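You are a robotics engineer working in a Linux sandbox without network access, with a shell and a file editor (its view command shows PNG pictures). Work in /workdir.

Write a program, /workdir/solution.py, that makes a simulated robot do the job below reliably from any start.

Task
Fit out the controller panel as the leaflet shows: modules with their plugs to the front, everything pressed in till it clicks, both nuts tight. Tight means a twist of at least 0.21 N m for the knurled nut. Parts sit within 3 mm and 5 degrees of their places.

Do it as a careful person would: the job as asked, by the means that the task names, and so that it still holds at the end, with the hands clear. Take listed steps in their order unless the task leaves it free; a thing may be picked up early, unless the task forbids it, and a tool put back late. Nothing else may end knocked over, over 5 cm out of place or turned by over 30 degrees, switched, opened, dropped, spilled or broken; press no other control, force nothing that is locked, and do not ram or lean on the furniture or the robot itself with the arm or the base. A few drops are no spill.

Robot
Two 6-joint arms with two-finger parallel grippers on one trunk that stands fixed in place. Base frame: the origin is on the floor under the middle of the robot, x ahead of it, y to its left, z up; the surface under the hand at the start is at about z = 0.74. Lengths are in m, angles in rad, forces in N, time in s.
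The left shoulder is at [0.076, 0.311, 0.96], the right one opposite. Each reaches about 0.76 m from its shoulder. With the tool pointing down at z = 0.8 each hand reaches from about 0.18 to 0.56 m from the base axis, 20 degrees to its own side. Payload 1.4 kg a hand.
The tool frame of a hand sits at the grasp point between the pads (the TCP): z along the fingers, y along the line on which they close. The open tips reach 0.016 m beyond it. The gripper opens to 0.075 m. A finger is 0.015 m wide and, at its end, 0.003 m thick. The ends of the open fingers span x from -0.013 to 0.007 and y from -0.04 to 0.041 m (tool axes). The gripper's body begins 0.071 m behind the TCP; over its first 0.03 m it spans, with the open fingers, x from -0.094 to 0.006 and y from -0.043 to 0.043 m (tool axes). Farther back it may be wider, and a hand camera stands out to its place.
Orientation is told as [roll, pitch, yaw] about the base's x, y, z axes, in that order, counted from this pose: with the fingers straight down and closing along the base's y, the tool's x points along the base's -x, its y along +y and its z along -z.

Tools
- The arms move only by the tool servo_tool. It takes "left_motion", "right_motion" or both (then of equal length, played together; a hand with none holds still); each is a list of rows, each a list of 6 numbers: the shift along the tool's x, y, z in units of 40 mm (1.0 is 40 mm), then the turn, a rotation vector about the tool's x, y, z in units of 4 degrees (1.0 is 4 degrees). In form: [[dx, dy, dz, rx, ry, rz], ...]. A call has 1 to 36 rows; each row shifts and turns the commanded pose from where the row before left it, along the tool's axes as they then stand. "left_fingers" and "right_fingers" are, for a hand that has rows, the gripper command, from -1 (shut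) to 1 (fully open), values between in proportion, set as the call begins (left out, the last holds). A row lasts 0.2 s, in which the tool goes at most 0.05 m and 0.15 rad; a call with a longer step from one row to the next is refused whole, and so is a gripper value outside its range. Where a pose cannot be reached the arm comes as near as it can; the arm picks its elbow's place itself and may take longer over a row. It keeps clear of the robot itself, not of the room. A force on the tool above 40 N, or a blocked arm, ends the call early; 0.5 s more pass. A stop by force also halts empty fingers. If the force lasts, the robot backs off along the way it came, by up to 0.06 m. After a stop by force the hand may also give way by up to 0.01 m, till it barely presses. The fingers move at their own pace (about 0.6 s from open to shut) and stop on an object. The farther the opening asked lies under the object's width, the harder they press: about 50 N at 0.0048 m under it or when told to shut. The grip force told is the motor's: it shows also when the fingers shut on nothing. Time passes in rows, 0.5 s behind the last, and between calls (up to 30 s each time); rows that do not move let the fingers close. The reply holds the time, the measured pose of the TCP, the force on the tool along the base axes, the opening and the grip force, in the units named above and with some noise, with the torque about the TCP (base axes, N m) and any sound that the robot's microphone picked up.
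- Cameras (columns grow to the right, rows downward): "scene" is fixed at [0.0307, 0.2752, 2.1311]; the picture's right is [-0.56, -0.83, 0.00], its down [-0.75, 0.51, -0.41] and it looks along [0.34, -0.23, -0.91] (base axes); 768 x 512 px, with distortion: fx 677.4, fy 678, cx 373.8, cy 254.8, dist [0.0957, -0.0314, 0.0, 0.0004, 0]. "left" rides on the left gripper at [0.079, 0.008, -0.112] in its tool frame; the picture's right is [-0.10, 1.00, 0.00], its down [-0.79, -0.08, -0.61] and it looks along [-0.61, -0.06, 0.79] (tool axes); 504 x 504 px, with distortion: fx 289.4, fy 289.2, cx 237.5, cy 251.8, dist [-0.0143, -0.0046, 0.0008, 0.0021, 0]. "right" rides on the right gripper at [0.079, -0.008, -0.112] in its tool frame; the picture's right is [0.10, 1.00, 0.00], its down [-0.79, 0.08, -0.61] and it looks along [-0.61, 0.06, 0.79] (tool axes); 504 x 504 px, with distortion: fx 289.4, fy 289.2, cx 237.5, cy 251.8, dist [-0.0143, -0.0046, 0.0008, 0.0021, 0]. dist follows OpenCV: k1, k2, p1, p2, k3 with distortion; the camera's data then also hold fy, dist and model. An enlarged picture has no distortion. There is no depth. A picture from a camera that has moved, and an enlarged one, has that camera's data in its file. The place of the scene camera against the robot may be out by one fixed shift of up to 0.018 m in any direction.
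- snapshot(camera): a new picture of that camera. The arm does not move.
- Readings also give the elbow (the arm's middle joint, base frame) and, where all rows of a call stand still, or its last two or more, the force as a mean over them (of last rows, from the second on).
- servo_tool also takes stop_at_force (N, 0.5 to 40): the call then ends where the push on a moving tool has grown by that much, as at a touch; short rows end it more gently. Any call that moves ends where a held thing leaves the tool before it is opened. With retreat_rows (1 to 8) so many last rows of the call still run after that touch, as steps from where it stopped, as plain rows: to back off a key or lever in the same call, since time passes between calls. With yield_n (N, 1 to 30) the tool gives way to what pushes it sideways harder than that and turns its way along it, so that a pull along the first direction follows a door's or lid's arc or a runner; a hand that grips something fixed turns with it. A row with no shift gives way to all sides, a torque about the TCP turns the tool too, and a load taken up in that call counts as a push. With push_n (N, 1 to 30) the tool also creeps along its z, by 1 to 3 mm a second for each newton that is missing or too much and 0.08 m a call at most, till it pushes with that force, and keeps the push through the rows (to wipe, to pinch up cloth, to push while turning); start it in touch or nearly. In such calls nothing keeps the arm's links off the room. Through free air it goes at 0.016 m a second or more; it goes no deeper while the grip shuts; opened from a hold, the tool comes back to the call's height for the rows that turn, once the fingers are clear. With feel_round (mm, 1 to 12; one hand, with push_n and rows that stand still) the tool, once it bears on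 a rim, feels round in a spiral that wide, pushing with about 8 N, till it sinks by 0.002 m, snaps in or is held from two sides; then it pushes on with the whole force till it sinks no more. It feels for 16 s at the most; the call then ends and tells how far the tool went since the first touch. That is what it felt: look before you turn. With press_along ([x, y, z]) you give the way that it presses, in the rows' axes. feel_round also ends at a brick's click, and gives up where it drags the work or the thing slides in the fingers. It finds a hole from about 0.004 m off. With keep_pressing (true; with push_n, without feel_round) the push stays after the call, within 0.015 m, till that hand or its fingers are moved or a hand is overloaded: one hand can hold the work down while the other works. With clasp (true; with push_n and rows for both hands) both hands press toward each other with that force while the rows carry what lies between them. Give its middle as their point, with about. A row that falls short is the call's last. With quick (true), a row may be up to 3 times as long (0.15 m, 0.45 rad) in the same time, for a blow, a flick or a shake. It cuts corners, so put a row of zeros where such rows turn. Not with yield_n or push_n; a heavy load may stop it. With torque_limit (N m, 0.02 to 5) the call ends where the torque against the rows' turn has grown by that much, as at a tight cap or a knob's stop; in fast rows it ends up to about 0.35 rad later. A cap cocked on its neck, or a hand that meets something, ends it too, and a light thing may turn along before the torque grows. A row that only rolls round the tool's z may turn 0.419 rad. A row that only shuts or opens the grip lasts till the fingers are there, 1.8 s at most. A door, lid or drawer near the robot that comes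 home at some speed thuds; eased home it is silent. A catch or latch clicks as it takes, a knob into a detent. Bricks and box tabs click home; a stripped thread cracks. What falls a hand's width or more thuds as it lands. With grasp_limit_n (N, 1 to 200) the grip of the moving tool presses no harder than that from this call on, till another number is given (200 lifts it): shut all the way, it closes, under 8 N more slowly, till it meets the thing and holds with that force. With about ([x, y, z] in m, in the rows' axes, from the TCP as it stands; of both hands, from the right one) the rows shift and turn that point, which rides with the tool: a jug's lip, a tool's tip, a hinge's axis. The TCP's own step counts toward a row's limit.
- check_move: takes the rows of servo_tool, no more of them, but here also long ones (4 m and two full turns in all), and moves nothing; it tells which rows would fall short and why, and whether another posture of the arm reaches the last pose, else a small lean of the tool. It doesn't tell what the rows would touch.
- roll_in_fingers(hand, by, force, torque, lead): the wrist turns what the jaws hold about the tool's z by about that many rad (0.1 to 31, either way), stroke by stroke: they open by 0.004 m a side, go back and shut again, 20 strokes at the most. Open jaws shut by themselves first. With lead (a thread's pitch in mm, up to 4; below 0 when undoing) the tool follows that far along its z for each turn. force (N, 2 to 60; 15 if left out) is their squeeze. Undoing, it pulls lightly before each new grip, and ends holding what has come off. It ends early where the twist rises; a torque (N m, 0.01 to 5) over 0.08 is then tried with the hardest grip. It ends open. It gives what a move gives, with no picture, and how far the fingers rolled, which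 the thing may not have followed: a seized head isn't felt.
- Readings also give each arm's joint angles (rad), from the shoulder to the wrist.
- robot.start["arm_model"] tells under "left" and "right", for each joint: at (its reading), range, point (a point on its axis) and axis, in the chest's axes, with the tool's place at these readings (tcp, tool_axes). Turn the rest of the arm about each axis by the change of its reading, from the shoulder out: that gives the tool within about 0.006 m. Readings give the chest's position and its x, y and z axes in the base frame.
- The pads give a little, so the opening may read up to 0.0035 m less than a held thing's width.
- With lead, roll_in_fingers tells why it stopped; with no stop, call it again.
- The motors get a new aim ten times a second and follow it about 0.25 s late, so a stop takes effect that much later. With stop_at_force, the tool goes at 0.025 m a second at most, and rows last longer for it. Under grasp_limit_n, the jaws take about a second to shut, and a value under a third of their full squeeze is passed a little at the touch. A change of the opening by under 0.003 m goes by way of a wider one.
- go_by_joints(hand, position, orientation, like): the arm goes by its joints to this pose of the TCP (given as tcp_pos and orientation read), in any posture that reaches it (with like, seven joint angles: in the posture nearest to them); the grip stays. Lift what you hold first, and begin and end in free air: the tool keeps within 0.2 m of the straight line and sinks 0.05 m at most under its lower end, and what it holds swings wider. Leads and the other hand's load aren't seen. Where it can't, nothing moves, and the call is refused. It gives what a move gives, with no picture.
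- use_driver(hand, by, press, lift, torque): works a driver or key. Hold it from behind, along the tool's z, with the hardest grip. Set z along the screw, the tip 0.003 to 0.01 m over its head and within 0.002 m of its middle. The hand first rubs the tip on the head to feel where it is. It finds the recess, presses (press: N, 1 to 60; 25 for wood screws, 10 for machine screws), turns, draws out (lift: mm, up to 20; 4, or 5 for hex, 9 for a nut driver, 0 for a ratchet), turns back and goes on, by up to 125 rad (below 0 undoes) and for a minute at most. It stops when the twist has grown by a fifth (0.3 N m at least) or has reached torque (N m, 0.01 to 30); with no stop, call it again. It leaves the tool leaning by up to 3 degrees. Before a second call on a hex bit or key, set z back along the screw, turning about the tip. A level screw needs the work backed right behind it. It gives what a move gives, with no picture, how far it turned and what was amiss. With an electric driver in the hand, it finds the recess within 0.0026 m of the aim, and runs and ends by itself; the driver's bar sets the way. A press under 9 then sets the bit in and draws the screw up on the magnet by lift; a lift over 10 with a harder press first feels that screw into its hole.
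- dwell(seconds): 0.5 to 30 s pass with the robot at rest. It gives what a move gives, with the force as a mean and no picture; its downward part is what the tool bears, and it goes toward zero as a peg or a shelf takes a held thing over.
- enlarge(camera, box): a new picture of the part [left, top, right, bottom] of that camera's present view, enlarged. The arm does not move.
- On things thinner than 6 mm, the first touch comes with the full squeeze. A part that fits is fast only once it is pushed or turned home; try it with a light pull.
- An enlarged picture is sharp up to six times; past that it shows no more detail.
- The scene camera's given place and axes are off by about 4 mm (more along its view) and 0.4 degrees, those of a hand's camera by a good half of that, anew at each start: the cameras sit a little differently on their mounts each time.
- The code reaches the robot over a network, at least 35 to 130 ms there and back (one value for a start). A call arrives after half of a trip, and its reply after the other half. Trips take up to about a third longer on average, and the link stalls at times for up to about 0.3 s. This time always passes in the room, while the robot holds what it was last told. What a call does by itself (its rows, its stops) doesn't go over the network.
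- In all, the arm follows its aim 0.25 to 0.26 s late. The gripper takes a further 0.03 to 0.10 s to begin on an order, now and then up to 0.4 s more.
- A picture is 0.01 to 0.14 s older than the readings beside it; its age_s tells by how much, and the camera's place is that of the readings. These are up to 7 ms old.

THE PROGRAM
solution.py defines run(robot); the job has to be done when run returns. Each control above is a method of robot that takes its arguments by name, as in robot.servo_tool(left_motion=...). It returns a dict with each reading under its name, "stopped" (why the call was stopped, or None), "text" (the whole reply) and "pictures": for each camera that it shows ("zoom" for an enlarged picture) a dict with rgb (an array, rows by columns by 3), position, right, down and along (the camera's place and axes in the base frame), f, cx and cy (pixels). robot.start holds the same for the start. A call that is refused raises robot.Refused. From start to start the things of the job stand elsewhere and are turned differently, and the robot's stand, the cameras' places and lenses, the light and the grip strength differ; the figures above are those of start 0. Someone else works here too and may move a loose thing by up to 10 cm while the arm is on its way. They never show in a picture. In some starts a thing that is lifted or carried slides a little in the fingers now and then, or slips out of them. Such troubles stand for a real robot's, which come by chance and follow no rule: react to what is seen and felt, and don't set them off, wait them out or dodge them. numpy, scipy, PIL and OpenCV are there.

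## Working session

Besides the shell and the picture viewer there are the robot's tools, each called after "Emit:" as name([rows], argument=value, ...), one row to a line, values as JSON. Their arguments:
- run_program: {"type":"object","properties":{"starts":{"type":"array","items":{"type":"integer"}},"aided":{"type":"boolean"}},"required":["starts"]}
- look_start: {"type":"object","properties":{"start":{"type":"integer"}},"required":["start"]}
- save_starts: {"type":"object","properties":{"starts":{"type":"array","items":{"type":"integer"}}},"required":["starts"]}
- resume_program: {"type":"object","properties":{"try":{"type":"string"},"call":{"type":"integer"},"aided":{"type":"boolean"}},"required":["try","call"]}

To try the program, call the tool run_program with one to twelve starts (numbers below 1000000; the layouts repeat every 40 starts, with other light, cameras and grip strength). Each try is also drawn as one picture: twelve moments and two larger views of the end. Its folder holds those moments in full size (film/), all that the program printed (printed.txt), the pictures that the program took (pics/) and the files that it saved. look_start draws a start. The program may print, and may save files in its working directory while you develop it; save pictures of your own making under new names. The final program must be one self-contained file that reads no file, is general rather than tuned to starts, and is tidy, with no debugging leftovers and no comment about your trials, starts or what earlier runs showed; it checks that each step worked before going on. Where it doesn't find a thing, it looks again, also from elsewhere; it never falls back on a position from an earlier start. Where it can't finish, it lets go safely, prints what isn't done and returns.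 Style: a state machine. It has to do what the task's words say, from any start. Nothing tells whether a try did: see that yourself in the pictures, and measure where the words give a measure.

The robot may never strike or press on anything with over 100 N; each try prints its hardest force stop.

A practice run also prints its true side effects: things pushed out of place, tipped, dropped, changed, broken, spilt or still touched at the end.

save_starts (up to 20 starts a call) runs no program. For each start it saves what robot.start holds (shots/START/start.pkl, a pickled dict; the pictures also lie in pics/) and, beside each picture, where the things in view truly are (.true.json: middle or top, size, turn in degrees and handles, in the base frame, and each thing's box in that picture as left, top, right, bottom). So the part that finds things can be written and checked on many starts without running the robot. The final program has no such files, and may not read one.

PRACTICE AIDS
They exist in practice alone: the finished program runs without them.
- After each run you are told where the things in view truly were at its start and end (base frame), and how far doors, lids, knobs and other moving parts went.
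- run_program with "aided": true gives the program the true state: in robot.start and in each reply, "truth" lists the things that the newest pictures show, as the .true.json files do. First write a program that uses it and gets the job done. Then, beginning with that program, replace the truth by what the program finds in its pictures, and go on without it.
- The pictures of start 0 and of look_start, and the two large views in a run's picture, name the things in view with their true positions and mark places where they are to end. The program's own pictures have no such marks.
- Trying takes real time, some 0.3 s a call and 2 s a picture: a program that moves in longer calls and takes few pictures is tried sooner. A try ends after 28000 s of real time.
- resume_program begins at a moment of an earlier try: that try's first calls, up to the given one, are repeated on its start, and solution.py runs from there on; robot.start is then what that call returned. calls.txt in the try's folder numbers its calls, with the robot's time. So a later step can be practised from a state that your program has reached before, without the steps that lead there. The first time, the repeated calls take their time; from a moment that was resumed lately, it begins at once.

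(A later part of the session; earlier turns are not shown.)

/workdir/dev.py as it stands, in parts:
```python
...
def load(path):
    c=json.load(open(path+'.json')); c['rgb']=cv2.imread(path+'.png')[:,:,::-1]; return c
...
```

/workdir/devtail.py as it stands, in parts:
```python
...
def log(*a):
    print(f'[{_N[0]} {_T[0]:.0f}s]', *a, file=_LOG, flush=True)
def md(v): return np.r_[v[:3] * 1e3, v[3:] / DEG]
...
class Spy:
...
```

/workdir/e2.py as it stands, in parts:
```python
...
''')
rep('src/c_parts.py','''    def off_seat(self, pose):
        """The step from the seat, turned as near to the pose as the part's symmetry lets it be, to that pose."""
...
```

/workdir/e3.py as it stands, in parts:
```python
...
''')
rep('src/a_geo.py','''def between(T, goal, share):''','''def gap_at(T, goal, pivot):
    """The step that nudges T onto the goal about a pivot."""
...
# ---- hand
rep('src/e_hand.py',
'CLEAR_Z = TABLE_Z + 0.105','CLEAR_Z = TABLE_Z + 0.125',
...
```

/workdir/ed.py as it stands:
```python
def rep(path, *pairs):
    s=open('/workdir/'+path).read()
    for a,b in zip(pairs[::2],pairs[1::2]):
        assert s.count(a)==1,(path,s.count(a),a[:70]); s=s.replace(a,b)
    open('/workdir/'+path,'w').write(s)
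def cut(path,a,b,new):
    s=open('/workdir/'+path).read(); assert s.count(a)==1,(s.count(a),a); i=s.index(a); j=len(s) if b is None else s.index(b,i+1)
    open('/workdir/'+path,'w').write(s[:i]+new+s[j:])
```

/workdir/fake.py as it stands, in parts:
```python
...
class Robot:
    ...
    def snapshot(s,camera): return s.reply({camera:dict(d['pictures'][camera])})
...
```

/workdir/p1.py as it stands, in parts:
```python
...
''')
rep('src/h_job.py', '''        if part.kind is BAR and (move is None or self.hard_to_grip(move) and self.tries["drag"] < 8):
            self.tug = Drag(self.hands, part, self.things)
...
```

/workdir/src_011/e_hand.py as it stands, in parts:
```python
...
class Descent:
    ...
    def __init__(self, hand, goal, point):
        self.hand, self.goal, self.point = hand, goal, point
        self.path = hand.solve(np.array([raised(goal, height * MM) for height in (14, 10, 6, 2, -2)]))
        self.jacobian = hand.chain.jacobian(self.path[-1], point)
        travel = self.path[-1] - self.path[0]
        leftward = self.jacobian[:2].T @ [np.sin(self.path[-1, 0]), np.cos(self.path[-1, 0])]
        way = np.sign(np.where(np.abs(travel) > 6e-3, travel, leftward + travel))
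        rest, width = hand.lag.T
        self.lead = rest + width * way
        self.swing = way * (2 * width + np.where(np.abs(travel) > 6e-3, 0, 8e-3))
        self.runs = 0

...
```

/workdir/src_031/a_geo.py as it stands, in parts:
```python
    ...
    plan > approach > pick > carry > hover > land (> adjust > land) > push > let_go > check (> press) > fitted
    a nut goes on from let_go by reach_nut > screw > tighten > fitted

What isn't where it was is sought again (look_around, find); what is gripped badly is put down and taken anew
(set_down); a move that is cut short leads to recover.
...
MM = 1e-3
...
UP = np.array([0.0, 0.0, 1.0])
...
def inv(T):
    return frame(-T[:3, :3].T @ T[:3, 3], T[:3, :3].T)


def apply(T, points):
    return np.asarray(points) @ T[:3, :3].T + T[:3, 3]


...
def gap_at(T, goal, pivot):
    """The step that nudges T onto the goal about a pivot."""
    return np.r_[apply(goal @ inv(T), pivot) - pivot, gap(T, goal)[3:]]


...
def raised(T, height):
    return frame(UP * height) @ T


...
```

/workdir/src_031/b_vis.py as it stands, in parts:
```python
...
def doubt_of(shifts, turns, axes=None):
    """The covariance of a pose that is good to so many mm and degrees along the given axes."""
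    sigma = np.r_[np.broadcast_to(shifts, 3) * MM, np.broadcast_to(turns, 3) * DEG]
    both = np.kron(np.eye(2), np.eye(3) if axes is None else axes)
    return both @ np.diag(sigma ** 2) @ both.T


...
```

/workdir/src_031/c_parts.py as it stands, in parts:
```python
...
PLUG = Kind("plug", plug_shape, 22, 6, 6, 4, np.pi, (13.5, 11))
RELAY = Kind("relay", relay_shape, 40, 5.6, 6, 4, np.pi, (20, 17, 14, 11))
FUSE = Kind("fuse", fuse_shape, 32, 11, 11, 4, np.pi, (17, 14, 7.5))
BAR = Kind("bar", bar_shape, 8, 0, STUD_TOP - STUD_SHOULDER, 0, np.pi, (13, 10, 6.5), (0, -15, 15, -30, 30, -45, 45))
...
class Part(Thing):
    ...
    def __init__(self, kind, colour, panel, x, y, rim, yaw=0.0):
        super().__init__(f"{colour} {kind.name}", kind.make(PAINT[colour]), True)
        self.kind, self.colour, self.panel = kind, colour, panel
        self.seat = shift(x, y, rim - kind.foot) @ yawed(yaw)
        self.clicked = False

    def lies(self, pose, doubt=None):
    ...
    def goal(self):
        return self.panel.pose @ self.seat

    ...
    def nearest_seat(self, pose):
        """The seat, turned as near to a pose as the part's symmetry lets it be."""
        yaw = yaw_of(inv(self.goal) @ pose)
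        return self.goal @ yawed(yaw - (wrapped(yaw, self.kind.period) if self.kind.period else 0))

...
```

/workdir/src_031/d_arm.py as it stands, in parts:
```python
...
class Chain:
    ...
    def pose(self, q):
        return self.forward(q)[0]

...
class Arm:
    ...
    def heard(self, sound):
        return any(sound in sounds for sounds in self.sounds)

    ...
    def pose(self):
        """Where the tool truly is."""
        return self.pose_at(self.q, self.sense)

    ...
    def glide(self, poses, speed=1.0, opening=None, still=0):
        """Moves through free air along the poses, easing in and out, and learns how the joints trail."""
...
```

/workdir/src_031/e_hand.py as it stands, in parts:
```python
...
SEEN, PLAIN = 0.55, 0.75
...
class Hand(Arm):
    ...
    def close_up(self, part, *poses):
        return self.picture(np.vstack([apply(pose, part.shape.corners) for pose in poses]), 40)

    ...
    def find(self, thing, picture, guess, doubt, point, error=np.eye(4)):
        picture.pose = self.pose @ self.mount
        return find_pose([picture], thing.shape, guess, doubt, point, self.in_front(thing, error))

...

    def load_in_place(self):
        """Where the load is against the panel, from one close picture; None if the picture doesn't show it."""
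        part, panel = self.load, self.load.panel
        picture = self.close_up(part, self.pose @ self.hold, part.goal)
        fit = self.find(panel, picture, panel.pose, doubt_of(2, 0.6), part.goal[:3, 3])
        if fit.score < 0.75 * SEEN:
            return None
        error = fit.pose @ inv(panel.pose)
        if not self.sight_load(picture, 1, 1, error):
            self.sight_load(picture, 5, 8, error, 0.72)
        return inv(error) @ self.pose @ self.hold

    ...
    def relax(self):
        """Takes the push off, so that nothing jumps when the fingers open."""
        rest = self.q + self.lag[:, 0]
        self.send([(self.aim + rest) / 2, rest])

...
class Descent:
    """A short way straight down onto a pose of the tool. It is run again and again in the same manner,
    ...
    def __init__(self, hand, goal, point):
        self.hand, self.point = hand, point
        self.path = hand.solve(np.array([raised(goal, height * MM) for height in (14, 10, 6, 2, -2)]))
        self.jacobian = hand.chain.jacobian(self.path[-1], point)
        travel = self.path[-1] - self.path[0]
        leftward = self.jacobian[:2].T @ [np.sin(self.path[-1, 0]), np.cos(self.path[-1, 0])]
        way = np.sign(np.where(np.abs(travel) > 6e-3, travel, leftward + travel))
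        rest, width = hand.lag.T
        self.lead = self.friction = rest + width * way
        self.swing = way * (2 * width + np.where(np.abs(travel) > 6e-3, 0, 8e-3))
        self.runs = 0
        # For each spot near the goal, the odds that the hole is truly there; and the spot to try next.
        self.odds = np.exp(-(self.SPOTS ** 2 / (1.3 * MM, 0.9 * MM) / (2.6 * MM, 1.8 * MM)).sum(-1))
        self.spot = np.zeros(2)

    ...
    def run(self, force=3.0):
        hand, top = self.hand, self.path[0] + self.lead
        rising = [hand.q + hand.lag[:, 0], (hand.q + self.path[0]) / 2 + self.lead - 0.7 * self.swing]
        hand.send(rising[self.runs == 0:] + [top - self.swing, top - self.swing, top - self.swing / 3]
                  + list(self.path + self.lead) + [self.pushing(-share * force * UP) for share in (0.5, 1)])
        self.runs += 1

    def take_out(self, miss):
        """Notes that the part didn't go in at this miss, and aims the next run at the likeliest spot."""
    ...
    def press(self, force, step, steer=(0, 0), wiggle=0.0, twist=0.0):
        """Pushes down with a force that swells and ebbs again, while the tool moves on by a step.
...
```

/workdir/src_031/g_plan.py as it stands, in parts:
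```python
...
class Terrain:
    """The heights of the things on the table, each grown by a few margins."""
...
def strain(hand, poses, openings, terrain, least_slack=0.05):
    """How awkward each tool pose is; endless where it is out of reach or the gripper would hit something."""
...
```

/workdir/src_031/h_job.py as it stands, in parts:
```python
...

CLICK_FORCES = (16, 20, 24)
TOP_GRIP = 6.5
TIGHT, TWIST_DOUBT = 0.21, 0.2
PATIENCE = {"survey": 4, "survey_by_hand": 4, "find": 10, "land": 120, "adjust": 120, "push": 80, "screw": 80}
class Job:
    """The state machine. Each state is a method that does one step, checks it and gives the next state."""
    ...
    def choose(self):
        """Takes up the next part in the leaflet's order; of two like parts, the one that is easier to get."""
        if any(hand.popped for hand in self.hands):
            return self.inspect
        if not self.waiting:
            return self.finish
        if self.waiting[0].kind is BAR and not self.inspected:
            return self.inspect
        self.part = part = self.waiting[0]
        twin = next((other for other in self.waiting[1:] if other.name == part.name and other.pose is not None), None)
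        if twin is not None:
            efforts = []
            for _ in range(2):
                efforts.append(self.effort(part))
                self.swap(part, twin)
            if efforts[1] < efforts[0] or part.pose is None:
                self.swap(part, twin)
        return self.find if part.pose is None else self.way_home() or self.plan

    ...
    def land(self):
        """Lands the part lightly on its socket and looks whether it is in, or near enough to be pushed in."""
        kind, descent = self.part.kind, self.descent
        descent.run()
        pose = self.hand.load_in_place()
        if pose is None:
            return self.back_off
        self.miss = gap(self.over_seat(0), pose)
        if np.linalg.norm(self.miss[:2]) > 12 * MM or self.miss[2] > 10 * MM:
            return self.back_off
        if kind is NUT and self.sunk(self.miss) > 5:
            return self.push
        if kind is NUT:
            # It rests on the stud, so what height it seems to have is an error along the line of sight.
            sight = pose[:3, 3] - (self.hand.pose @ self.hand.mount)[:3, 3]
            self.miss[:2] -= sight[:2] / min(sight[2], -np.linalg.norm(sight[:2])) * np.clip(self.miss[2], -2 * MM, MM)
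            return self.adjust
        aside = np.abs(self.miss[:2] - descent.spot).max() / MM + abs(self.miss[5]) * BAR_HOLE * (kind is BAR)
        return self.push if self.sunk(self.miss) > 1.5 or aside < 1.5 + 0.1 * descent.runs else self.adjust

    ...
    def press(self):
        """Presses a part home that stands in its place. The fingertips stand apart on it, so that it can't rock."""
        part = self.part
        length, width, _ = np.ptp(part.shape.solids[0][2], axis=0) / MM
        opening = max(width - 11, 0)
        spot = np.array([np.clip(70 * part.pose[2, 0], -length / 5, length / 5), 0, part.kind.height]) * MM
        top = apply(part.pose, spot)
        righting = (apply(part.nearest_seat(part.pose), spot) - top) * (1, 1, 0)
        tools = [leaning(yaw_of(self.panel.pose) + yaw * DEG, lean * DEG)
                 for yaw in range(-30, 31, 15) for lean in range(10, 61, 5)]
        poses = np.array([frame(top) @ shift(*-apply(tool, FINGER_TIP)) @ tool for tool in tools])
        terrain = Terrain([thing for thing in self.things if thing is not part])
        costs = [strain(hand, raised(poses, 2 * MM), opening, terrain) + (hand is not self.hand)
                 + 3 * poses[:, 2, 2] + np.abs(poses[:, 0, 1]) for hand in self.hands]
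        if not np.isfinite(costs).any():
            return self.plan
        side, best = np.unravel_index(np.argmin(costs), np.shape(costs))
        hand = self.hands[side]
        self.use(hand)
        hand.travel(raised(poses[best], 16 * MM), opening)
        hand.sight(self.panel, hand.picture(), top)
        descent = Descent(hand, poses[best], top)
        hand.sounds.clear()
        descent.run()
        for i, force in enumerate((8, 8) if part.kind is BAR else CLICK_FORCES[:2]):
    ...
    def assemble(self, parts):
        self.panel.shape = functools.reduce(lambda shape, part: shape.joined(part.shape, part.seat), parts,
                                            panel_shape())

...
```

```bash
cd /workdir; cp -r src src_032; cat ed.py; cat > e33.py <<'EOF'
from ed import rep
rep('src/c_parts.py', "        self.clicked = False\n", "        self.clicked = self.settled = False\n")
rep('src/e_hand.py', '''    def load_in_place(self):
        """Where the load is against the panel, from one close picture; None if the picture doesn't show it."""
        part, panel = self.load, self.load.panel
        picture = self.close_up(part, self.pose @ self.hold, part.goal)
        fit = self.find(panel, picture, panel.pose, doubt_of(2, 0.6), part.goal[:3, 3])
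        if fit.score < 0.75 * SEEN:
            return None
        error = fit.pose @ inv(panel.pose)
''', '''    def panel_error(self, part, picture):
        """How the panel seems moved in a close picture of a part's seat; None if the picture doesn't show it."""
        panel = part.panel
        fit = self.find(panel, picture, panel.pose, doubt_of(2, 0.6), part.goal[:3, 3])
        return None if fit.score < 0.75 * SEEN else fit.pose @ inv(panel.pose)

    def load_in_place(self):
        """Where the load is against the panel, from one close picture; None if the picture doesn't show it."""
        picture = self.close_up(self.load, self.pose @ self.hold, self.load.goal)
        error = self.panel_error(self.load, picture)
        if error is None:
            return None
''',
'''        self.hand, self.point = hand, point
''', '''        self.hand, self.goal, self.point = hand, goal, point
''')
rep('src/h_job.py', '''            return self.inspect
        if not self.waiting:
            return self.finish
''', '''            return self.inspect
        kinds = (PLUG, FUSE) if not self.waiting else (RELAY,) if self.waiting[0].kind is BAR else ()
        unsettled = [part for part in self.done if part.kind in kinds and not part.settled]
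        if unsettled:
            self.part = unsettled[0]
            return self.settle
        if not self.waiting:
            return self.finish
''',
'''        """Takes up the next part in the leaflet's order; of two like parts, the one that is easier to get."""
''', '''        """Takes up the next part in the leaflet's order; of two like parts, the one that is easier to get.
        The relays are settled before the bar covers them, the other parts when nothing can brush them any more."""
''',
'''        """Presses a part home that stands in its place. The fingertips stand apart on it, so that it can't rock."""
        part = self.part
        length, width, _ = np.ptp(part.shape.solids[0][2], axis=0) / MM
        opening = max(width - 11, 0)
        spot = np.array([np.clip(70 * part.pose[2, 0], -length / 5, length / 5), 0, part.kind.height]) * MM
        top = apply(part.pose, spot)
        righting = (apply(part.nearest_seat(part.pose), spot) - top) * (1, 1, 0)
        tools = [''', '''        """Presses a part home that stands in its place."""
        part = self.part
        length = np.ptp(part.shape.solids[0][2][:, 0]) / MM
        spot = np.array([np.clip(70 * part.pose[2, 0], -length / 5, length / 5), 0, part.kind.height]) * MM
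        top = apply(part.pose, spot)
        righting = (apply(part.nearest_seat(part.pose), spot) - top) * (1, 1, 0)
        descent = self.touch(top, Terrain([thing for thing in self.things if thing is not part]))
        if descent is None:
            return self.plan
        for i, force in enumerate((8, 8) if part.kind is BAR else CLICK_FORCES[:2]):
            if not self.hand.heard("snap"):
                descent.press(force, 0.6 * righting, wiggle=1.5 * i)
        self.lift_off()
        return self.check

    def settle(self):
        """Presses a part flat that has clicked in, and with a plug its module: their catches let them lean."""
        part = self.part
        if self.tries["settle"] > 3:
            print(f"The {part.name} has clicked in, but couldn't be pressed flat.")
        elif not self.pressed_flat(part):
            return self.choose
        part.settled = True
        self.tries.clear()
        return self.choose

    def pressed_flat(self, part):
        """Presses on the middle of a fitted part; False where the fingertips didn't get there or slid off."""
        self.assemble([other for other in self.done if other is not part])
        terrain = Terrain(self.things)
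        self.assemble(self.done)
        descent = self.touch(apply(part.goal, UP * part.kind.height * MM), terrain)
        if descent is None:
            return False
        hand, leeway = self.hand, np.ptp(part.shape.solids[0][2], axis=0) / 5
        while True:
            error = hand.panel_error(part, hand.close_up(part, part.goal))
            miss = gap_at(descent.goal, hand.pose if error is None else inv(error) @ hand.pose, descent.point)
            on_it = (np.abs(miss[:3]) < leeway).all()
            if on_it or descent.runs > 3:
                break
            descent.take_out(miss)
            descent.run()
        level = hand.pose[2, 3]
        if on_it:
            descent.press(SETTLE_FORCE, np.zeros(3))
        stayed = hand.pose[2, 3] > level - 6 * MM
        self.lift_off()
        return on_it and stayed

    def touch(self, top, terrain):
        """Sets the fingertips on a spot of the part's top, so far apart that it can't rock under them.
        Gives their descent; None where neither hand gets there."""
        opening = max(np.ptp(self.part.shape.solids[0][2][:, 1]) / MM - 11, 0)
        tools = [''',
'''        terrain = Terrain([thing for thing in self.things if thing is not part])
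        costs = [strain(hand, raised(poses, 2 * MM), opening, terrain) + (hand is not self.hand)
                 + 3 * poses[:, 2, 2] + np.abs(poses[:, 0, 1]) for hand in self.hands]
        if not np.isfinite(costs).any():
            return self.plan
''', '''        costs = [strain(hand, raised(poses, 2 * MM), opening, terrain) + 0.3 * (hand is not self.hand)
                 + 3 * poses[:, 2, 2] + np.abs(poses[:, 0, 1]) for hand in self.hands]
        if not np.isfinite(costs).any():
            return None
''',
'''        descent.run()
        for i, force in enumerate((8, 8) if part.kind is BAR else CLICK_FORCES[:2]):
            if not hand.heard("snap"):
                descent.press(force, 0.6 * righting, wiggle=1.5 * i)
        hand.relax()
        hand.glide([raised(hand.pose, 20 * MM)], 0.4, 40)
        return self.check
''', '''        descent.run()
        return descent

    def lift_off(self):
        self.hand.relax()
        self.hand.glide([raised(self.hand.pose, 20 * MM)], 0.4, 40)
''',
'''CLICK_FORCES = (16, 20, 24)
''', '''CLICK_FORCES = (16, 20, 24)
SETTLE_FORCE = 14
''')
rep('src/a_geo.py', '''    a nut goes on from let_go by reach_nut > screw > tighten > fitted
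''', '''    a nut goes on from let_go by reach_nut > screw > tighten > fitted
    what has clicked in is later pressed flat once more: settle
''')
EOF
python e33.py; grep -n "def gap_at" -A6 src/a_geo.py; grep -n "def gap(" -A5 src/a_geo.py;  grep -n "def glide" -A22 src/d_arm.py; sed -n '/^def strain/,/^def lenient/p' src/g_plan.py; grep -n "popped" src/*.py
```

```text
def rep(path, *pairs):
    s=open('/workdir/'+path).read()
    for a,b in zip(pairs[::2],pairs[1::2]):
        assert s.count(a)==1,(path,s.count(a),a[:70]); s=s.replace(a,b)
    open('/workdir/'+path,'w').write(s)
def cut(path,a,b,new):
    s=open('/workdir/'+path).read(); assert s.count(a)==1,(s.count(a),a); i=s.index(a); j=len(s) if b is None else s.index(b,i+1)
    open('/workdir/'+path,'w').write(s[:i]+new+s[j:])
110:def gap_at(T, goal, pivot):
111-    """The step that nudges T onto the goal about a pivot."""
112-    return np.r_[apply(goal @ inv(T), pivot) - pivot, gap(T, goal)[3:]]
113-
114-
115-def between(T, goal, share):
116-    return nudged(T, gap(T, goal) * share)
105:def gap(T, goal):
106-    """The step that nudges T onto the goal."""
107-    return np.r_[goal[:3, 3] - T[:3, 3], turn_of(goal[:3, :3] @ T[:3, :3].T)]
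108-
109-
110-def gap_at(T, goal, pivot):
237:    def glide(self, poses, speed=1.0, opening=None, still=0):
238-        """Moves through free air along the poses, easing in and out, and learns how the joints trail."""
239-        poses = [self.pose] + list(poses)
240-        fine = [self.pose]
241-        for a, b in zip(poses, poses[1:]):
242-            step = gap(a, b)
243-            pieces = 1 + int(max(np.linalg.norm(step[:3]) / 0.02, np.linalg.norm(step[3:]) / 0.1))
244-            fine += [between(a, b, (i + 1) / pieces) for i in range(pieces)]
245-        path = self.solve(np.array(fine), self.sense)
246-        heading = np.clip(self.sense + (path[-1] - path[max(-3, -len(path))]) / 2.5e-3, -1, 1)
247-        path += np.linspace(0, self.offsets(self.q, self.sense) - self.offsets(self.q, heading), len(path))
248-        steps = np.array([gap(a, b) for a, b in zip(fine, fine[1:])])
249-        effort = np.max([np.linalg.norm(steps[:, :3], axis=1) / 0.04, np.linalg.norm(steps[:, 3:], axis=1) / 0.12,
250-                         np.abs(np.diff(path, axis=0)).max(1) / 0.13], axis=0)
251-        marks = np.r_[0, np.cumsum(effort + 1e-9)]
252-        count = int(np.ceil(marks[-1] / speed + 2 * min(1.0, 4 * marks[-1]) + 0.5))
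253-        pace = np.minimum(np.minimum(np.arange(count) + 0.7, count - 0.6 - np.arange(count)), 2.0)
254-        at = np.cumsum(pace) / pace.sum() * marks[-1]
255-        postures = np.transpose([np.interp(at, marks, joint) for joint in path.T])
256-        tail = postures[-1] - np.vstack([self.q, postures])[max(-4, -count - 1)]
257-        self.send(self.aims_for(postures), opening, still)
258-        due = self.aim - self.lag[:, 0]
259-        behind = np.linalg.norm(gap(self.chain.pose(self.q), self.chain.pose(due)).reshape(2, 3), axis=1)
def strain(hand, poses, openings, terrain, least_slack=0.05):
    """How awkward each tool pose is; endless where it is out of reach or the gripper would hit something."""
    openings = np.broadcast_to(openings, poses.shape[:-2])
    slack = np.minimum(hand.slack(poses), hand.slack(raised(poses, 40 * MM)) + 0.03)
    cost = np.where(slack > least_slack, 8 * np.maximum(0.25 - slack, 0), np.inf)
    for opening in np.unique(openings[np.isfinite(cost)]):
        these = np.isfinite(cost) & (openings == opening)
        lowest = (poses[these][:, 2, :3] @ gripper_shape(round(opening)).corners.T).min(1) + poses[these][:, 2, 3]
        cost[these] += np.where(lowest < TABLE_Z, np.inf, 0)
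        these &= np.isfinite(cost)
        crowding = terrain.crowding(poses[these], gripper_shape(round(opening), berth=CAMERA_BERTH).skin)
        cost[these] += np.array([0, 0.2, 0.8, 2, np.inf])[crowding]
    return cost


def lenient_strain(hand, poses, openings, terrain):
src/d_arm.py:100:        self.popped = False
src/d_arm.py:118:        self.popped |= "pop" in self.sounds[-1]
src/h_job.py:230:        if any(hand.popped for hand in self.hands):
src/h_job.py:753:            hand.popped = False
```

```bash
cd /workdir; cat > e34.py <<'EOF'
from ed import rep, cut
cut('src/h_job.py', '''        hand, leeway = self.hand, np.ptp''', '''    def touch(self''', '''        hand, leeway = self.hand, np.r_[np.ptp(part.shape.solids[0][2][:, :2], axis=0) / 5, 5 * MM]
        for _ in range(4):
            error = hand.panel_error(part, hand.close_up(part, part.goal))
            miss = gap_at(descent.goal, hand.pose if error is None else inv(error) @ hand.pose, descent.point)
            if (np.abs(miss[:3]) < leeway).all():
                before = hand.pose
                descent.press(SETTLE_FORCE, np.zeros(3))
                sunk = gap_at(hand.pose, before, descent.point)[2]
                self.lift_off()
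                return sunk < 6 * MM
            descent.take_out(miss)
            descent.run()
        self.lift_off()
        return False

''')
EOF
python e34.py; cat > plan.py <<'EOF'
_PLAN = {}; _TOSS = set(); _DROPS = set(); _SEED = 3
_BLIND = set(); _BLACK = set()
EOF
cat > truthlog.py <<'EOF'
# ---- true poses of the parts on the panel (aided practice)
_TRUE = {}
_ROWS = {'module': (0.617, 0.092, 0.031, 0.779, 5), 'terminal': (0.605, 0.092, 0.031, 0.816, 5), 'relay': (0.527, 0.126, 0.030, 0.774, 4), 'fuse': (0.527, -0.042, 0.026, 0.767, 3), 'bar': (0.527, 0.081, 1, 0.798, 1), 'nut': (0.527, 0.158, 0.154, 0.8095, 2)}
def _walk(o):
    if isinstance(o, dict):
        if 'centre' in o and 'name' in o: yield o
        else:
            for v in o.values(): yield from _walk(v)
    elif isinstance(o, (list, tuple)):
        for v in o: yield from _walk(v)
_ga = Spy.__getattr__
def _gt(s, name):
    inner = _ga(s, name)
    def call(**k):
        r = inner(**k)
        for t in _walk(r.get('truth', ())):
            kind = next((w for w in _ROWS if w in t['name']), None)
            if kind is None: continue
            x, y, dy, z, n = _ROWS[kind]; c = np.array(t['centre'], float); i = int(round((y - c[1]) / dy))
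            off = (c - (x, y - dy * i, z)) * 1e3
            if 0 <= i < n and np.abs(off).max() < 8:
                key = kind + str(i); val = (tuple(int(v) for v in off.round()), round((t.get('yaw', 0) % 180) - 90), t.get('tilt'))
                if _TRUE.get(key) != val: _TRUE[key] = val; log('    TRUE', key, *val)
        return r
    return call
Spy.__getattr__ = _gt
_pf = Job.pressed_flat
def _pfl(self, part):
    if not any(p.settled for p in self.done if p.kind is part.kind) and self.tries['settle'] == 1: log('BEFORE', part.kind.name, sorted(_TRUE.items()))
    ok = _pf(self, part); log('    flat', part.name, ok, self.hand.side); self.hand.picture(); return ok
Job.pressed_flat = _pfl
_to = Descent.take_out
def _tol(self, miss): log('    take_out', md(miss)); return _to(self, miss)
Descent.take_out = _tol
_fin2 = Job.finish
def _fe(self):
    r = _fin2(self); self.robot.snapshot(camera='scene'); log('END', sorted(_TRUE.items())); return r
_fe.__name__ = 'finish'; Job.finish = _fe
EOF
python build.py starts.py plan.py devtail.py truthlog.py; timeout 400 python fake.py; grep -n "flat\|Traceback\|settle" /tmp/fake/log.txt | head -40; grep -A1 "== settle" /tmp/fake/log.txt | head -0; grep -B2 "== lift_off" /tmp/fake/log.txt | grep pressed | cut -c1-60
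```

```text
3112 lines
gave up on brass nut
gave up on brass nut
The panel is fitted out.
[1888 2578s] == choose red fuse
[1888 2578s] == finish red fuse
[1891 2584s] END []

780:[664 751s] == settle orange relay
786:[675 773s]     flat orange relay True left
788:[676 773s] == settle teal relay
793:[686 786s]     flat teal relay True left
795:[687 786s] == settle teal relay
800:[698 799s]     flat teal relay True left
802:[699 799s] == settle orange relay
807:[709 813s]     flat orange relay True left
1412:[1798 2461s] == settle grey plug
1418:[1809 2475s]     flat grey plug True left
1420:[1810 2475s] == settle white plug
1425:[1820 2488s]     flat white plug True left
1427:[1821 2488s] == settle yellow plug
1432:[1831 2501s]     flat yellow plug True left
1434:[1832 2501s] == settle blue plug
1439:[1842 2513s]     flat blue plug True left
1441:[1843 2513s] == settle red plug
1446:[1854 2537s]     flat red plug True right
1448:[1855 2537s] == settle yellow fuse
1454:[1865 2551s]     flat yellow fuse True right
1456:[1866 2551s] == settle green fuse
1461:[1876 2564s]     flat green fuse True right
1463:[1877 2564s] == settle red fuse
1468:[1887 2578s]     flat red fuse True right
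[672 769s]     pressed l lean 15 asked 14.0 step [0. 0. 0.] 
[683 783s]     pressed l lean 15 asked 14.0 step [0. 0. 0.] 
[695 796s]     pressed l lean 20 asked 14.0 step [0. 0. 0.] 
[706 809s]     pressed l lean 25 asked 14.0 step [0. 0. 0.] 
[1806 2472s]     pressed l lean 35 asked 14.0 step [0. 0. 0.
[1817 2484s]     pressed l lean 40 asked 14.0 step [0. 0. 0.
[1828 2497s]     pressed l lean 40 asked 14.0 step [0. 0. 0.
[1839 2510s]     pressed l lean 45 asked 14.0 step [0. 0. 0.
[1851 2534s]     pressed r lean 40 asked 14.0 step [0. 0. 0.
[1862 2547s]     pressed r lean 20 asked 14.0 step [0. 0. 0.
[1873 2561s]     pressed r lean 20 asked 14.0 step [0. 0. 0.
[1884 2575s]     pressed r lean 15 asked 14.0 step [0. 0. 0.
```

Emit:
run_program(starts=[30,32,35,38,36,39,60,63,67], aided=true)

```text
start 30: the program ran to its end; ended at 1780 s after 1057 calls; force stops 0; side effects: none; picture: runs/034_start30/film.png
truly, at the start (base frame, m): hold-down bar middle [0.694, -0.234, 0.75], turned -81.0 degrees; power module middle [0.556, 0.239, 0.772], turned -76.0 degrees; processor module middle [0.747, 0.282, 0.772], turned -76.0 degrees; safety module middle [0.587, 0.367, 0.772], turned -79.0 degrees; input module middle [0.664, 0.285, 0.772], turned -75.0 degrees; output module middle [0.579, 0.294, 0.772], turned -92.0 degrees; terminal plug middle [0.48, 0.363, 0.754], turned -90.0 degrees; terminal plug middle [0.48, 0.287, 0.754], turned -90.0 degrees; terminal plug middle [0.48, 0.401, 0.754], turned -90.0 degrees; terminal plug middle [0.48, 0.325, 0.754], turned -90.0 degrees; terminal plug middle [0.48, 0.249, 0.754], turned -90.0 degrees; plug-in relay middle [0.414, -0.091, 0.76], turned -108.0 degrees; plug-in relay middle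 [0.374, -0.182, 0.76], turned -56.0 degrees; plug-in relay middle [0.517, -0.285, 0.76], turned -55.0 degrees; plug-in relay middle [0.404, -0.28, 0.76], turned -95.0 degrees; blade fuse middle [0.565, -0.225, 0.759], turned -90.0 degrees
truly, at the end (base frame, m): hold-down bar middle [0.526, 0.08, 0.798], turned -90.0 degrees; power module middle [0.617, 0.092, 0.779], turned -90.0 degrees; processor module middle [0.617, 0.061, 0.779], turned -90.0 degrees; safety module middle [0.617, 0.03, 0.779], turned -90.0 degrees; input module middle [0.617, -0.001, 0.779], turned -90.0 degrees; output module middle [0.617, -0.032, 0.779], turned -90.0 degrees; terminal plug middle [0.605, 0.092, 0.816], turned -91.0 degrees; terminal plug middle [0.605, 0.061, 0.816], turned -90.0 degrees; terminal plug middle [0.605, 0.03, 0.816], turned -89.0 degrees; terminal plug middle [0.605, -0.001, 0.816], turned -90.0 degrees; terminal plug middle [0.605, -0.032, 0.816], turned -89.0 degrees; plug-in relay middle [0.527, 0.126, 0.774], turned -90.0 degrees; plug-in relay middle [0.527, 0.096, 0.774], turned 90.0 degrees; plug-in relay middle [0.527, 0.036, 0.774], turned 90.0 degrees; plug-in relay middle [0.527, 0.066, 0.774], turned -89.0 degrees; blade fuse middle [0.527, -0.042, 0.767], turned -90.0 degrees
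pick: the part slipped out of the fingers
screw: stopped in row 12 (left hand): the held thing left the tool; the commanded pose is now the measured one
A nut stands a twist that reads 0.56 N m.
A nut stands a twist that reads 0.61 N m.
The panel is fitted out.

start 32: the program ran to its end; ended at 1670 s after 968 calls; force stops 0; side effects: none; picture: runs/034_start32/film.png
truly, at the start (base frame, m): hold-down bar middle [0.644, -0.235, 0.754], turned -86.0 degrees; power module middle [0.581, 0.241, 0.772], turned -63.0 degrees; processor module middle [0.697, 0.337, 0.772], turned -89.0 degrees; safety module middle [0.591, 0.424, 0.772], turned -98.0 degrees; input module middle [0.692, 0.235, 0.772], turned -87.0 degrees; output module middle [0.58, 0.36, 0.772], turned -109.0 degrees; terminal plug middle [0.48, 0.363, 0.754], turned -90.0 degrees; terminal plug middle [0.48, 0.287, 0.754], turned -90.0 degrees; terminal plug middle [0.48, 0.401, 0.754], turned -90.0 degrees; terminal plug middle [0.48, 0.325, 0.754], turned -90.0 degrees; terminal plug middle [0.48, 0.249, 0.754], turned -90.0 degrees; plug-in relay middle [0.371, -0.151, 0.76], turned -77.0 degrees; plug-in relay middle [0.379, -0.214, 0.76], turned -75.0 degrees; plug-in relay middle [0.454, -0.269, 0.76], turned -80.0 degrees; plug-in relay middle [0.478, -0.337, 0.76], turned -112.0 degrees; blade fuse middle [0.565, -0.225, 0.759], turned -90.0 degrees
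truly, at the end (base frame, m): hold-down bar middle [0.526, 0.081, 0.798], turned -90.0 degrees; power module middle [0.617, 0.092, 0.779], turned -91.0 degrees; processor module middle [0.617, 0.061, 0.779], turned -90.0 degrees; safety module middle [0.617, 0.03, 0.779], turned -91.0 degrees; input module middle [0.617, -0.001, 0.779], turned -90.0 degrees; output module middle [0.617, -0.032, 0.779], turned -89.0 degrees; terminal plug middle [0.605, 0.092, 0.816], turned -91.0 degrees; terminal plug middle [0.605, 0.061, 0.816], turned -91.0 degrees; terminal plug middle [0.605, 0.03, 0.816], turned -91.0 degrees; terminal plug middle [0.605, -0.001, 0.816], turned -91.0 degrees; terminal plug middle [0.605, -0.032, 0.816], turned -90.0 degrees; plug-in relay middle [0.527, 0.126, 0.774], turned -90.0 degrees; plug-in relay middle [0.527, 0.096, 0.774], turned -91.0 degrees; plug-in relay middle [0.527, 0.036, 0.774], turned 90.0 degrees; plug-in relay middle [0.527, 0.066, 0.774], turned -90.0 degrees; blade fuse middle [0.527, -0.042, 0.767], turned -90.0 degrees
pick: the part slipped out of the fingers
screw: stopped in row 21 (left hand): the held thing left the tool; the commanded pose is now the measured one
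A nut stands a twist that reads 0.58 N m.
screw: stopped in row 17 (left hand): the held thing left the tool; the commanded pose is now the measured one
A nut stands a twist that reads 0.65 N m.
The panel is fitted out.

start 35: the program ran to its end; ended at 1718 s after 992 calls; force stops 1, the hardest at 40 N; side effects: none; picture: runs/034_start35/film.png
truly, at the start (base frame, m): hold-down bar middle [0.691, -0.2, 0.749], turned -87.0 degrees; power module middle [0.581, 0.235, 0.772], turned -62.0 degrees; processor module middle [0.756, 0.324, 0.772], turned -89.0 degrees; safety module middle [0.627, 0.37, 0.772], turned -75.0 degrees; input module middle [0.685, 0.218, 0.772], turned -114.0 degrees; output module middle [0.536, 0.316, 0.772], turned -95.0 degrees; terminal plug middle [0.48, 0.363, 0.754], turned -90.0 degrees; terminal plug middle [0.48, 0.287, 0.754], turned -90.0 degrees; terminal plug middle [0.48, 0.401, 0.754], turned -90.0 degrees; terminal plug middle [0.48, 0.325, 0.754], turned -90.0 degrees; terminal plug middle [0.48, 0.249, 0.754], turned -90.0 degrees; plug-in relay middle [0.512, -0.166, 0.76], turned -75.0 degrees; plug-in relay middle [0.434, -0.171, 0.76], turned -95.0 degrees; plug-in relay middle [0.462, -0.267, 0.76], turned -93.0 degrees; plug-in relay middle [0.38, -0.308, 0.76], turned -42.0 degrees; blade fuse middle [0.565, -0.225, 0.759], turned -90.0 degrees
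truly, at the end (base frame, m): hold-down bar middle [0.526, 0.08, 0.798], turned -90.0 degrees; power module middle [0.617, 0.092, 0.779], turned -90.0 degrees; processor module middle [0.617, 0.061, 0.779], turned -90.0 degrees; safety module middle [0.617, 0.03, 0.779], turned -90.0 degrees; input module middle [0.617, -0.001, 0.779], turned -91.0 degrees; output module middle [0.617, -0.032, 0.779], turned -90.0 degrees; terminal plug middle [0.605, 0.092, 0.816], turned -91.0 degrees; terminal plug middle [0.605, 0.061, 0.816], turned -91.0 degrees; terminal plug middle [0.605, 0.03, 0.816], turned -91.0 degrees; terminal plug middle [0.605, -0.001, 0.816], turned -90.0 degrees; terminal plug middle [0.605, -0.032, 0.816], turned -90.0 degrees; plug-in relay middle [0.527, 0.036, 0.774], turned -90.0 degrees; plug-in relay middle [0.527, 0.066, 0.774], turned -89.0 degrees; plug-in relay middle [0.527, 0.126, 0.774], turned -90.0 degrees; plug-in relay middle [0.527, 0.096, 0.774], turned 90.0 degrees; blade fuse middle [0.527, -0.042, 0.767], turned -90.0 degrees
push: stopped in row 7 (right hand): the force on the tool passed its limit at 40 N (the readings are from after the stop); the commanded pose is now the measured one
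screw: stopped in row 21 (left hand): the held thing left the tool; the commanded pose is now the measured one
A nut stands a twist that reads 0.57 N m.
A nut stands a twist that reads 0.63 N m.
The panel is fitted out.

start 38: the program ran to its end; ended at 1894 s after 1041 calls; force stops 0; side effects: none; picture: runs/034_start38/film.png
truly, at the start (base frame, m): hold-down bar middle [0.66, -0.235, 0.754], turned -90.0 degrees; power module middle [0.58, 0.245, 0.772], turned -98.0 degrees; processor module middle [0.746, 0.278, 0.772], turned -123.0 degrees; safety module middle [0.628, 0.369, 0.772], turned -76.0 degrees; input module middle [0.659, 0.304, 0.772], turned -80.0 degrees; output module middle [0.584, 0.304, 0.772], turned -101.0 degrees; terminal plug middle [0.48, 0.363, 0.754], turned -90.0 degrees; terminal plug middle [0.48, 0.287, 0.754], turned -90.0 degrees; terminal plug middle [0.48, 0.401, 0.754], turned -90.0 degrees; terminal plug middle [0.48, 0.325, 0.754], turned -90.0 degrees; terminal plug middle [0.48, 0.249, 0.754], turned -90.0 degrees; plug-in relay middle [0.399, -0.047, 0.76], turned -133.0 degrees; plug-in relay middle [0.411, -0.134, 0.76], turned -83.0 degrees; plug-in relay middle [0.474, -0.245, 0.76], turned -72.0 degrees; plug-in relay middle [0.542, -0.389, 0.76], turned -75.0 degrees; blade fuse middle [0.565, -0.225, 0.759], turned -90.0 degrees
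truly, at the end (base frame, m): hold-down bar middle [0.527, 0.082, 0.798], turned -91.0 degrees; power module middle [0.617, 0.092, 0.779], turned -90.0 degrees; processor module middle [0.617, 0.061, 0.779], turned -90.0 degrees; safety module middle [0.617, 0.03, 0.779], turned -90.0 degrees; input module middle [0.617, -0.001, 0.779], turned -91.0 degrees; output module middle [0.617, -0.032, 0.779], turned -90.0 degrees; terminal plug middle [0.605, 0.092, 0.816], turned -91.0 degrees; terminal plug middle [0.605, 0.061, 0.816], turned -91.0 degrees; terminal plug middle [0.605, 0.03, 0.816], turned -89.0 degrees; terminal plug middle [0.605, -0.001, 0.816], turned -90.0 degrees; terminal plug middle [0.605, -0.032, 0.816], turned -90.0 degrees; plug-in relay middle [0.527, 0.126, 0.774], turned 90.0 degrees; plug-in relay middle [0.527, 0.066, 0.774], turned 90.0 degrees; plug-in relay middle [0.527, 0.036, 0.774], turned 90.0 degrees; plug-in relay middle [0.527, 0.096, 0.774], turned -90.0 degrees; blade fuse middle [0.527, -0.042, 0.767], turned -90.0 degrees
A nut stands a twist that reads 0.55 N m.
A nut stands a twist that reads 0.61 N m.
The panel is fitted out.

start 36: the program ran to its end; ended at 1543 s after 858 calls; force stops 0; side effects: none; picture: runs/034_start36/film.png
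truly, at the start (base frame, m): hold-down bar middle [0.66, -0.235, 0.754], turned -90.0 degrees; power module middle [0.559, 0.249, 0.772], turned -75.0 degrees; processor module middle [0.743, 0.334, 0.772], turned -98.0 degrees; safety module middle [0.659, 0.309, 0.772], turned -104.0 degrees; input module middle [0.744, 0.239, 0.772], turned -108.0 degrees; output module middle [0.554, 0.318, 0.772], turned -102.0 degrees; terminal plug middle [0.48, 0.363, 0.754], turned -90.0 degrees; terminal plug middle [0.48, 0.287, 0.754], turned -90.0 degrees; terminal plug middle [0.48, 0.401, 0.754], turned -90.0 degrees; terminal plug middle [0.48, 0.325, 0.754], turned -90.0 degrees; terminal plug middle [0.48, 0.249, 0.754], turned -90.0 degrees; plug-in relay middle [0.353, -0.122, 0.76], turned -89.0 degrees; plug-in relay middle [0.377, -0.179, 0.76], turned -72.0 degrees; plug-in relay middle [0.481, -0.169, 0.76], turned -62.0 degrees; plug-in relay middle [0.376, -0.305, 0.76], turned -57.0 degrees; blade fuse middle [0.565, -0.225, 0.759], turned -90.0 degrees
truly, at the end (base frame, m): hold-down bar middle [0.527, 0.08, 0.798], turned 89.0 degrees; power module middle [0.617, 0.092, 0.779], turned -90.0 degrees; processor module middle [0.617, 0.061, 0.779], turned -90.0 degrees; safety module middle [0.617, 0.03, 0.779], turned -90.0 degrees; input module middle [0.617, -0.002, 0.779], turned -90.0 degrees; output module middle [0.617, -0.032, 0.779], turned -90.0 degrees; terminal plug middle [0.605, 0.092, 0.816], turned -91.0 degrees; terminal plug middle [0.605, 0.061, 0.816], turned -90.0 degrees; terminal plug middle [0.605, 0.03, 0.816], turned -90.0 degrees; terminal plug middle [0.605, -0.002, 0.816], turned -90.0 degrees; terminal plug middle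 [0.605, -0.032, 0.816], turned -91.0 degrees; plug-in relay middle [0.527, 0.126, 0.774], turned -90.0 degrees; plug-in relay middle [0.527, 0.096, 0.774], turned -90.0 degrees; blade fuse middle [0.527, -0.042, 0.767], turned -90.0 degrees; blade fuse middle [0.527, -0.068, 0.767], turned -90.0 degrees; blade fuse middle [0.527, -0.094, 0.767], turned -90.0 degrees
screw: stopped in row 11 (left hand): the held thing left the tool; the commanded pose is now the measured one
A nut stands a twist that reads 0.63 N m.
A nut stands a twist that reads 0.58 N m.
The panel is fitted out.

start 39: the program ran to its end; ended at 1690 s after 935 calls; force stops 1, the hardest at 40 N; side effects: none; picture: runs/034_start39/film.png
truly, at the start (base frame, m): hold-down bar middle [0.689, -0.278, 0.75], turned -103.0 degrees; power module middle [0.584, 0.242, 0.772], turned -82.0 degrees; processor module middle [0.645, 0.385, 0.772], turned -109.0 degrees; safety module middle [0.541, 0.417, 0.772], turned -75.0 degrees; input module middle [0.665, 0.305, 0.772], turned -105.0 degrees; output module middle [0.563, 0.31, 0.772], turned -103.0 degrees; terminal plug middle [0.48, 0.363, 0.754], turned -90.0 degrees; terminal plug middle [0.48, 0.401, 0.754], turned -90.0 degrees; terminal plug middle [0.48, 0.325, 0.754], turned -90.0 degrees; plug-in relay middle [0.441, -0.194, 0.76], turned -72.0 degrees; plug-in relay middle [0.391, -0.209, 0.76], turned -92.0 degrees; plug-in relay middle [0.489, -0.262, 0.76], turned -120.0 degrees; plug-in relay middle [0.391, -0.336, 0.76], turned -50.0 degrees; blade fuse middle [0.565, -0.225, 0.759], turned -90.0 degrees; blade fuse middle [0.565, -0.263, 0.759], turned -90.0 degrees; blade fuse middle [0.565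, -0.187, 0.759], turned -90.0 degrees
truly, at the end (base frame, m): hold-down bar middle [0.526, 0.08, 0.798], turned -90.0 degrees; power module middle [0.617, 0.092, 0.779], turned -90.0 degrees; processor module middle [0.617, 0.061, 0.779], turned -91.0 degrees; safety module middle [0.617, 0.03, 0.779], turned -90.0 degrees; input module middle [0.617, -0.001, 0.779], turned -90.0 degrees; output module middle [0.617, -0.032, 0.779], turned -90.0 degrees; terminal plug middle [0.605, 0.092, 0.816], turned -91.0 degrees; terminal plug middle [0.605, 0.061, 0.816], turned -91.0 degrees; terminal plug middle [0.605, 0.03, 0.816], turned -90.0 degrees; terminal plug middle [0.605, -0.001, 0.816], turned -90.0 degrees; terminal plug middle [0.605, -0.032, 0.816], turned -90.0 degrees; plug-in relay middle [0.527, 0.126, 0.774], turned -90.0 degrees; plug-in relay middle [0.527, 0.066, 0.774], turned -90.0 degrees; plug-in relay middle [0.527, 0.036, 0.774], turned -90.0 degrees; plug-in relay middle [0.527, 0.096, 0.774], turned 91.0 degrees; blade fuse middle [0.527, -0.042, 0.767], turned -90.0 degrees
push: stopped in row 7 (left hand): the force on the tool passed its limit at 40 N (the readings are from after the stop); the commanded pose is now the measured one
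A nut stands a twist that reads 0.62 N m.
A nut stands a twist that reads 0.70 N m.
The panel is fitted out.

start 60: the program ran to its end; ended at 1689 s after 978 calls; force stops 0; side effects: none; picture: runs/034_start60/film.png
truly, at the start (base frame, m): hold-down bar middle [0.675, -0.251, 0.754], turned -90.0 degrees; power module middle [0.559, 0.245, 0.772], turned -53.0 degrees; processor module middle [0.751, 0.289, 0.772], turned -79.0 degrees; safety module middle [0.555, 0.386, 0.772], turned -107.0 degrees; input module middle [0.672, 0.275, 0.772], turned -83.0 degrees; output module middle [0.557, 0.321, 0.772], turned -67.0 degrees; terminal plug middle [0.48, 0.363, 0.754], turned -90.0 degrees; terminal plug middle [0.48, 0.287, 0.754], turned -90.0 degrees; terminal plug middle [0.48, 0.401, 0.754], turned -90.0 degrees; terminal plug middle [0.48, 0.325, 0.754], turned -90.0 degrees; terminal plug middle [0.48, 0.249, 0.754], turned -90.0 degrees; plug-in relay middle [0.418, -0.052, 0.76], turned -75.0 degrees; plug-in relay middle [0.516, -0.233, 0.76], turned -78.0 degrees; plug-in relay middle [0.37, -0.152, 0.76], turned -99.0 degrees; plug-in relay middle [0.398, -0.306, 0.76], turned -80.0 degrees; blade fuse middle [0.565, -0.225, 0.759], turned -90.0 degrees
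truly, at the end (base frame, m): hold-down bar middle [0.526, 0.08, 0.798], turned -90.0 degrees; power module middle [0.617, 0.092, 0.779], turned -90.0 degrees; processor module middle [0.617, 0.061, 0.779], turned -90.0 degrees; safety module middle [0.617, 0.03, 0.779], turned -90.0 degrees; input module middle [0.617, -0.001, 0.779], turned -90.0 degrees; output module middle [0.617, -0.032, 0.779], turned -89.0 degrees; terminal plug middle [0.605, 0.092, 0.816], turned -91.0 degrees; terminal plug middle [0.605, 0.061, 0.816], turned -90.0 degrees; terminal plug middle [0.605, 0.03, 0.816], turned -90.0 degrees; terminal plug middle [0.605, -0.001, 0.816], turned -90.0 degrees; terminal plug middle [0.605, -0.032, 0.816], turned -89.0 degrees; plug-in relay middle [0.527, 0.126, 0.774], turned -90.0 degrees; plug-in relay middle [0.527, 0.096, 0.774], turned 90.0 degrees; plug-in relay middle [0.527, 0.035, 0.774], turned -91.0 degrees; plug-in relay middle [0.527, 0.066, 0.774], turned 90.0 degrees; blade fuse middle [0.527, -0.042, 0.767], turned -90.0 degrees
pick: the part slipped out of the fingers
A nut stands a twist that reads 0.55 N m.
pick: the part slipped out of the fingers
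A nut stands a twist that reads 0.61 N m.
The panel is fitted out.

start 63: the program ran to its end; ended at 1774 s after 1055 calls; force stops 0; side effects: none; picture: runs/034_start63/film.png
truly, at the start (base frame, m): hold-down bar middle [0.66, -0.235, 0.754], turned -90.0 degrees; power module middle [0.538, 0.255, 0.772], turned -79.0 degrees; processor module middle [0.663, 0.323, 0.772], turned -105.0 degrees; safety module middle [0.602, 0.431, 0.772], turned -100.0 degrees; input module middle [0.75, 0.191, 0.772], turned -82.0 degrees; output module middle [0.584, 0.362, 0.772], turned -129.0 degrees; terminal plug middle [0.48, 0.363, 0.754], turned -90.0 degrees; terminal plug middle [0.48, 0.287, 0.754], turned -90.0 degrees; terminal plug middle [0.48, 0.401, 0.754], turned -90.0 degrees; terminal plug middle [0.48, 0.325, 0.754], turned -90.0 degrees; terminal plug middle [0.48, 0.249, 0.754], turned -90.0 degrees; plug-in relay middle [0.383, -0.074, 0.76], turned -109.0 degrees; plug-in relay middle [0.421, -0.246, 0.76], turned -86.0 degrees; plug-in relay middle [0.363, -0.278, 0.76], turned -89.0 degrees; plug-in relay middle [0.475, -0.257, 0.76], turned -105.0 degrees; blade fuse middle [0.565, -0.225, 0.759], turned -90.0 degrees
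truly, at the end (base frame, m): hold-down bar middle [0.527, 0.081, 0.798], turned -91.0 degrees; power module middle [0.617, 0.092, 0.779], turned -90.0 degrees; processor module middle [0.617, 0.061, 0.779], turned -90.0 degrees; safety module middle [0.617, 0.03, 0.779], turned -91.0 degrees; input module middle [0.617, -0.001, 0.779], turned -89.0 degrees; output module middle [0.617, -0.032, 0.779], turned -90.0 degrees; terminal plug middle [0.605, 0.092, 0.816], turned -91.0 degrees; terminal plug middle [0.605, 0.062, 0.816], turned -92.0 degrees; terminal plug middle [0.605, 0.03, 0.816], turned -90.0 degrees; terminal plug middle [0.605, -0.001, 0.816], turned -89.0 degrees; terminal plug middle [0.605, -0.032, 0.816], turned -89.0 degrees; plug-in relay middle [0.527, 0.126, 0.774], turned -90.0 degrees; plug-in relay middle [0.527, 0.066, 0.774], turned -90.0 degrees; plug-in relay middle [0.527, 0.036, 0.775], turned -90.0 degrees; plug-in relay middle [0.527, 0.096, 0.774], turned -90.0 degrees; blade fuse middle [0.527, -0.042, 0.767], turned -90.0 degrees
back_off: the part slipped out of the fingers
pick: the part slipped out of the fingers
let_go: stopped in row 4 (right hand): the held thing left the tool; the commanded pose is now the measured one
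hover: the part slipped out of the fingers
pick: the part slipped out of the fingers
screw: stopped in row 15 (left hand): the held thing left the tool; the commanded pose is now the measured one
screw: stopped in row 11 (left hand): the held thing left the tool; the commanded pose is now the measured one
screw: stopped in row 6 (left hand): the held thing left the tool; the commanded pose is now the measured one
screw: stopped in row 7 (left hand): the held thing left the tool; the commanded pose is now the measured one
A nut stands a twist that reads 0.71 N m.
A nut stands a twist that reads 0.71 N m.
The panel is fitted out.

start 67: the program ran to its end; ended at 1967 s after 1130 calls; force stops 4, the hardest at 40 N; side effects: none; picture: runs/034_start67/film.png
truly, at the start (base frame, m): hold-down bar middle [0.677, -0.236, 0.754], turned -86.0 degrees; power module middle [0.561, 0.249, 0.772], turned -95.0 degrees; processor module middle [0.669, 0.378, 0.772], turned -87.0 degrees; safety module middle [0.58, 0.413, 0.772], turned -61.0 degrees; input module middle [0.784, 0.179, 0.772], turned -54.0 degrees; output module middle [0.57, 0.318, 0.772], turned -86.0 degrees; terminal plug middle [0.48, 0.363, 0.754], turned -90.0 degrees; terminal plug middle [0.48, 0.287, 0.754], turned -90.0 degrees; terminal plug middle [0.48, 0.401, 0.754], turned -90.0 degrees; terminal plug middle [0.48, 0.325, 0.754], turned -90.0 degrees; terminal plug middle [0.48, 0.249, 0.754], turned -90.0 degrees; plug-in relay middle [0.501, -0.187, 0.76], turned -71.0 degrees; plug-in relay middle [0.42, -0.165, 0.76], turned -88.0 degrees; plug-in relay middle [0.431, -0.22, 0.76], turned -116.0 degrees; plug-in relay middle [0.365, -0.249, 0.76], turned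 -52.0 degrees; blade fuse middle [0.565, -0.225, 0.759], turned -90.0 degrees
truly, at the end (base frame, m): hold-down bar middle [0.526, 0.08, 0.798], turned -90.0 degrees; power module middle [0.617, 0.092, 0.779], turned -90.0 degrees; processor module middle [0.617, 0.061, 0.779], turned -90.0 degrees; safety module middle [0.617, 0.03, 0.779], turned -90.0 degrees; input module middle [0.617, -0.001, 0.779], turned -90.0 degrees; output module middle [0.617, -0.033, 0.779], turned -90.0 degrees; terminal plug middle [0.605, 0.092, 0.816], turned -90.0 degrees; terminal plug middle [0.605, 0.061, 0.816], turned -91.0 degrees; terminal plug middle [0.605, 0.031, 0.816], turned -91.0 degrees; terminal plug middle [0.605, -0.001, 0.816], turned -89.0 degrees; terminal plug middle [0.605, -0.033, 0.816], turned -89.0 degrees; plug-in relay middle [0.527, 0.036, 0.774], turned 90.0 degrees; plug-in relay middle [0.527, 0.066, 0.774], turned -90.0 degrees; plug-in relay middle [0.527, 0.126, 0.774], turned -90.0 degrees; plug-in relay middle [0.527, 0.096, 0.774], turned 90.0 degrees; blade fuse middle [0.527, -0.042, 0.767], turned -90.0 degrees
hover: stopped in row 4 (right hand): the force on the tool passed its limit at 40 N (the readings are from after the stop); the commanded pose is now the measured one
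push: stopped in row 3 (right hand): the force on the tool passed its limit at 40 N (the readings are from after the stop); the commanded pose is now the measured one
land: stopped in row 4 (right hand): the force on the tool passed its limit at 40 N (the readings are from after the stop); the commanded pose is now the measured one
A nut stands a twist that reads 0.86 N m.
screw: stopped in row 18 (right hand): the held thing left the tool; the commanded pose is now the measured one
A nut stands a twist that reads 0.57 N m.
The panel is fitted out.
```

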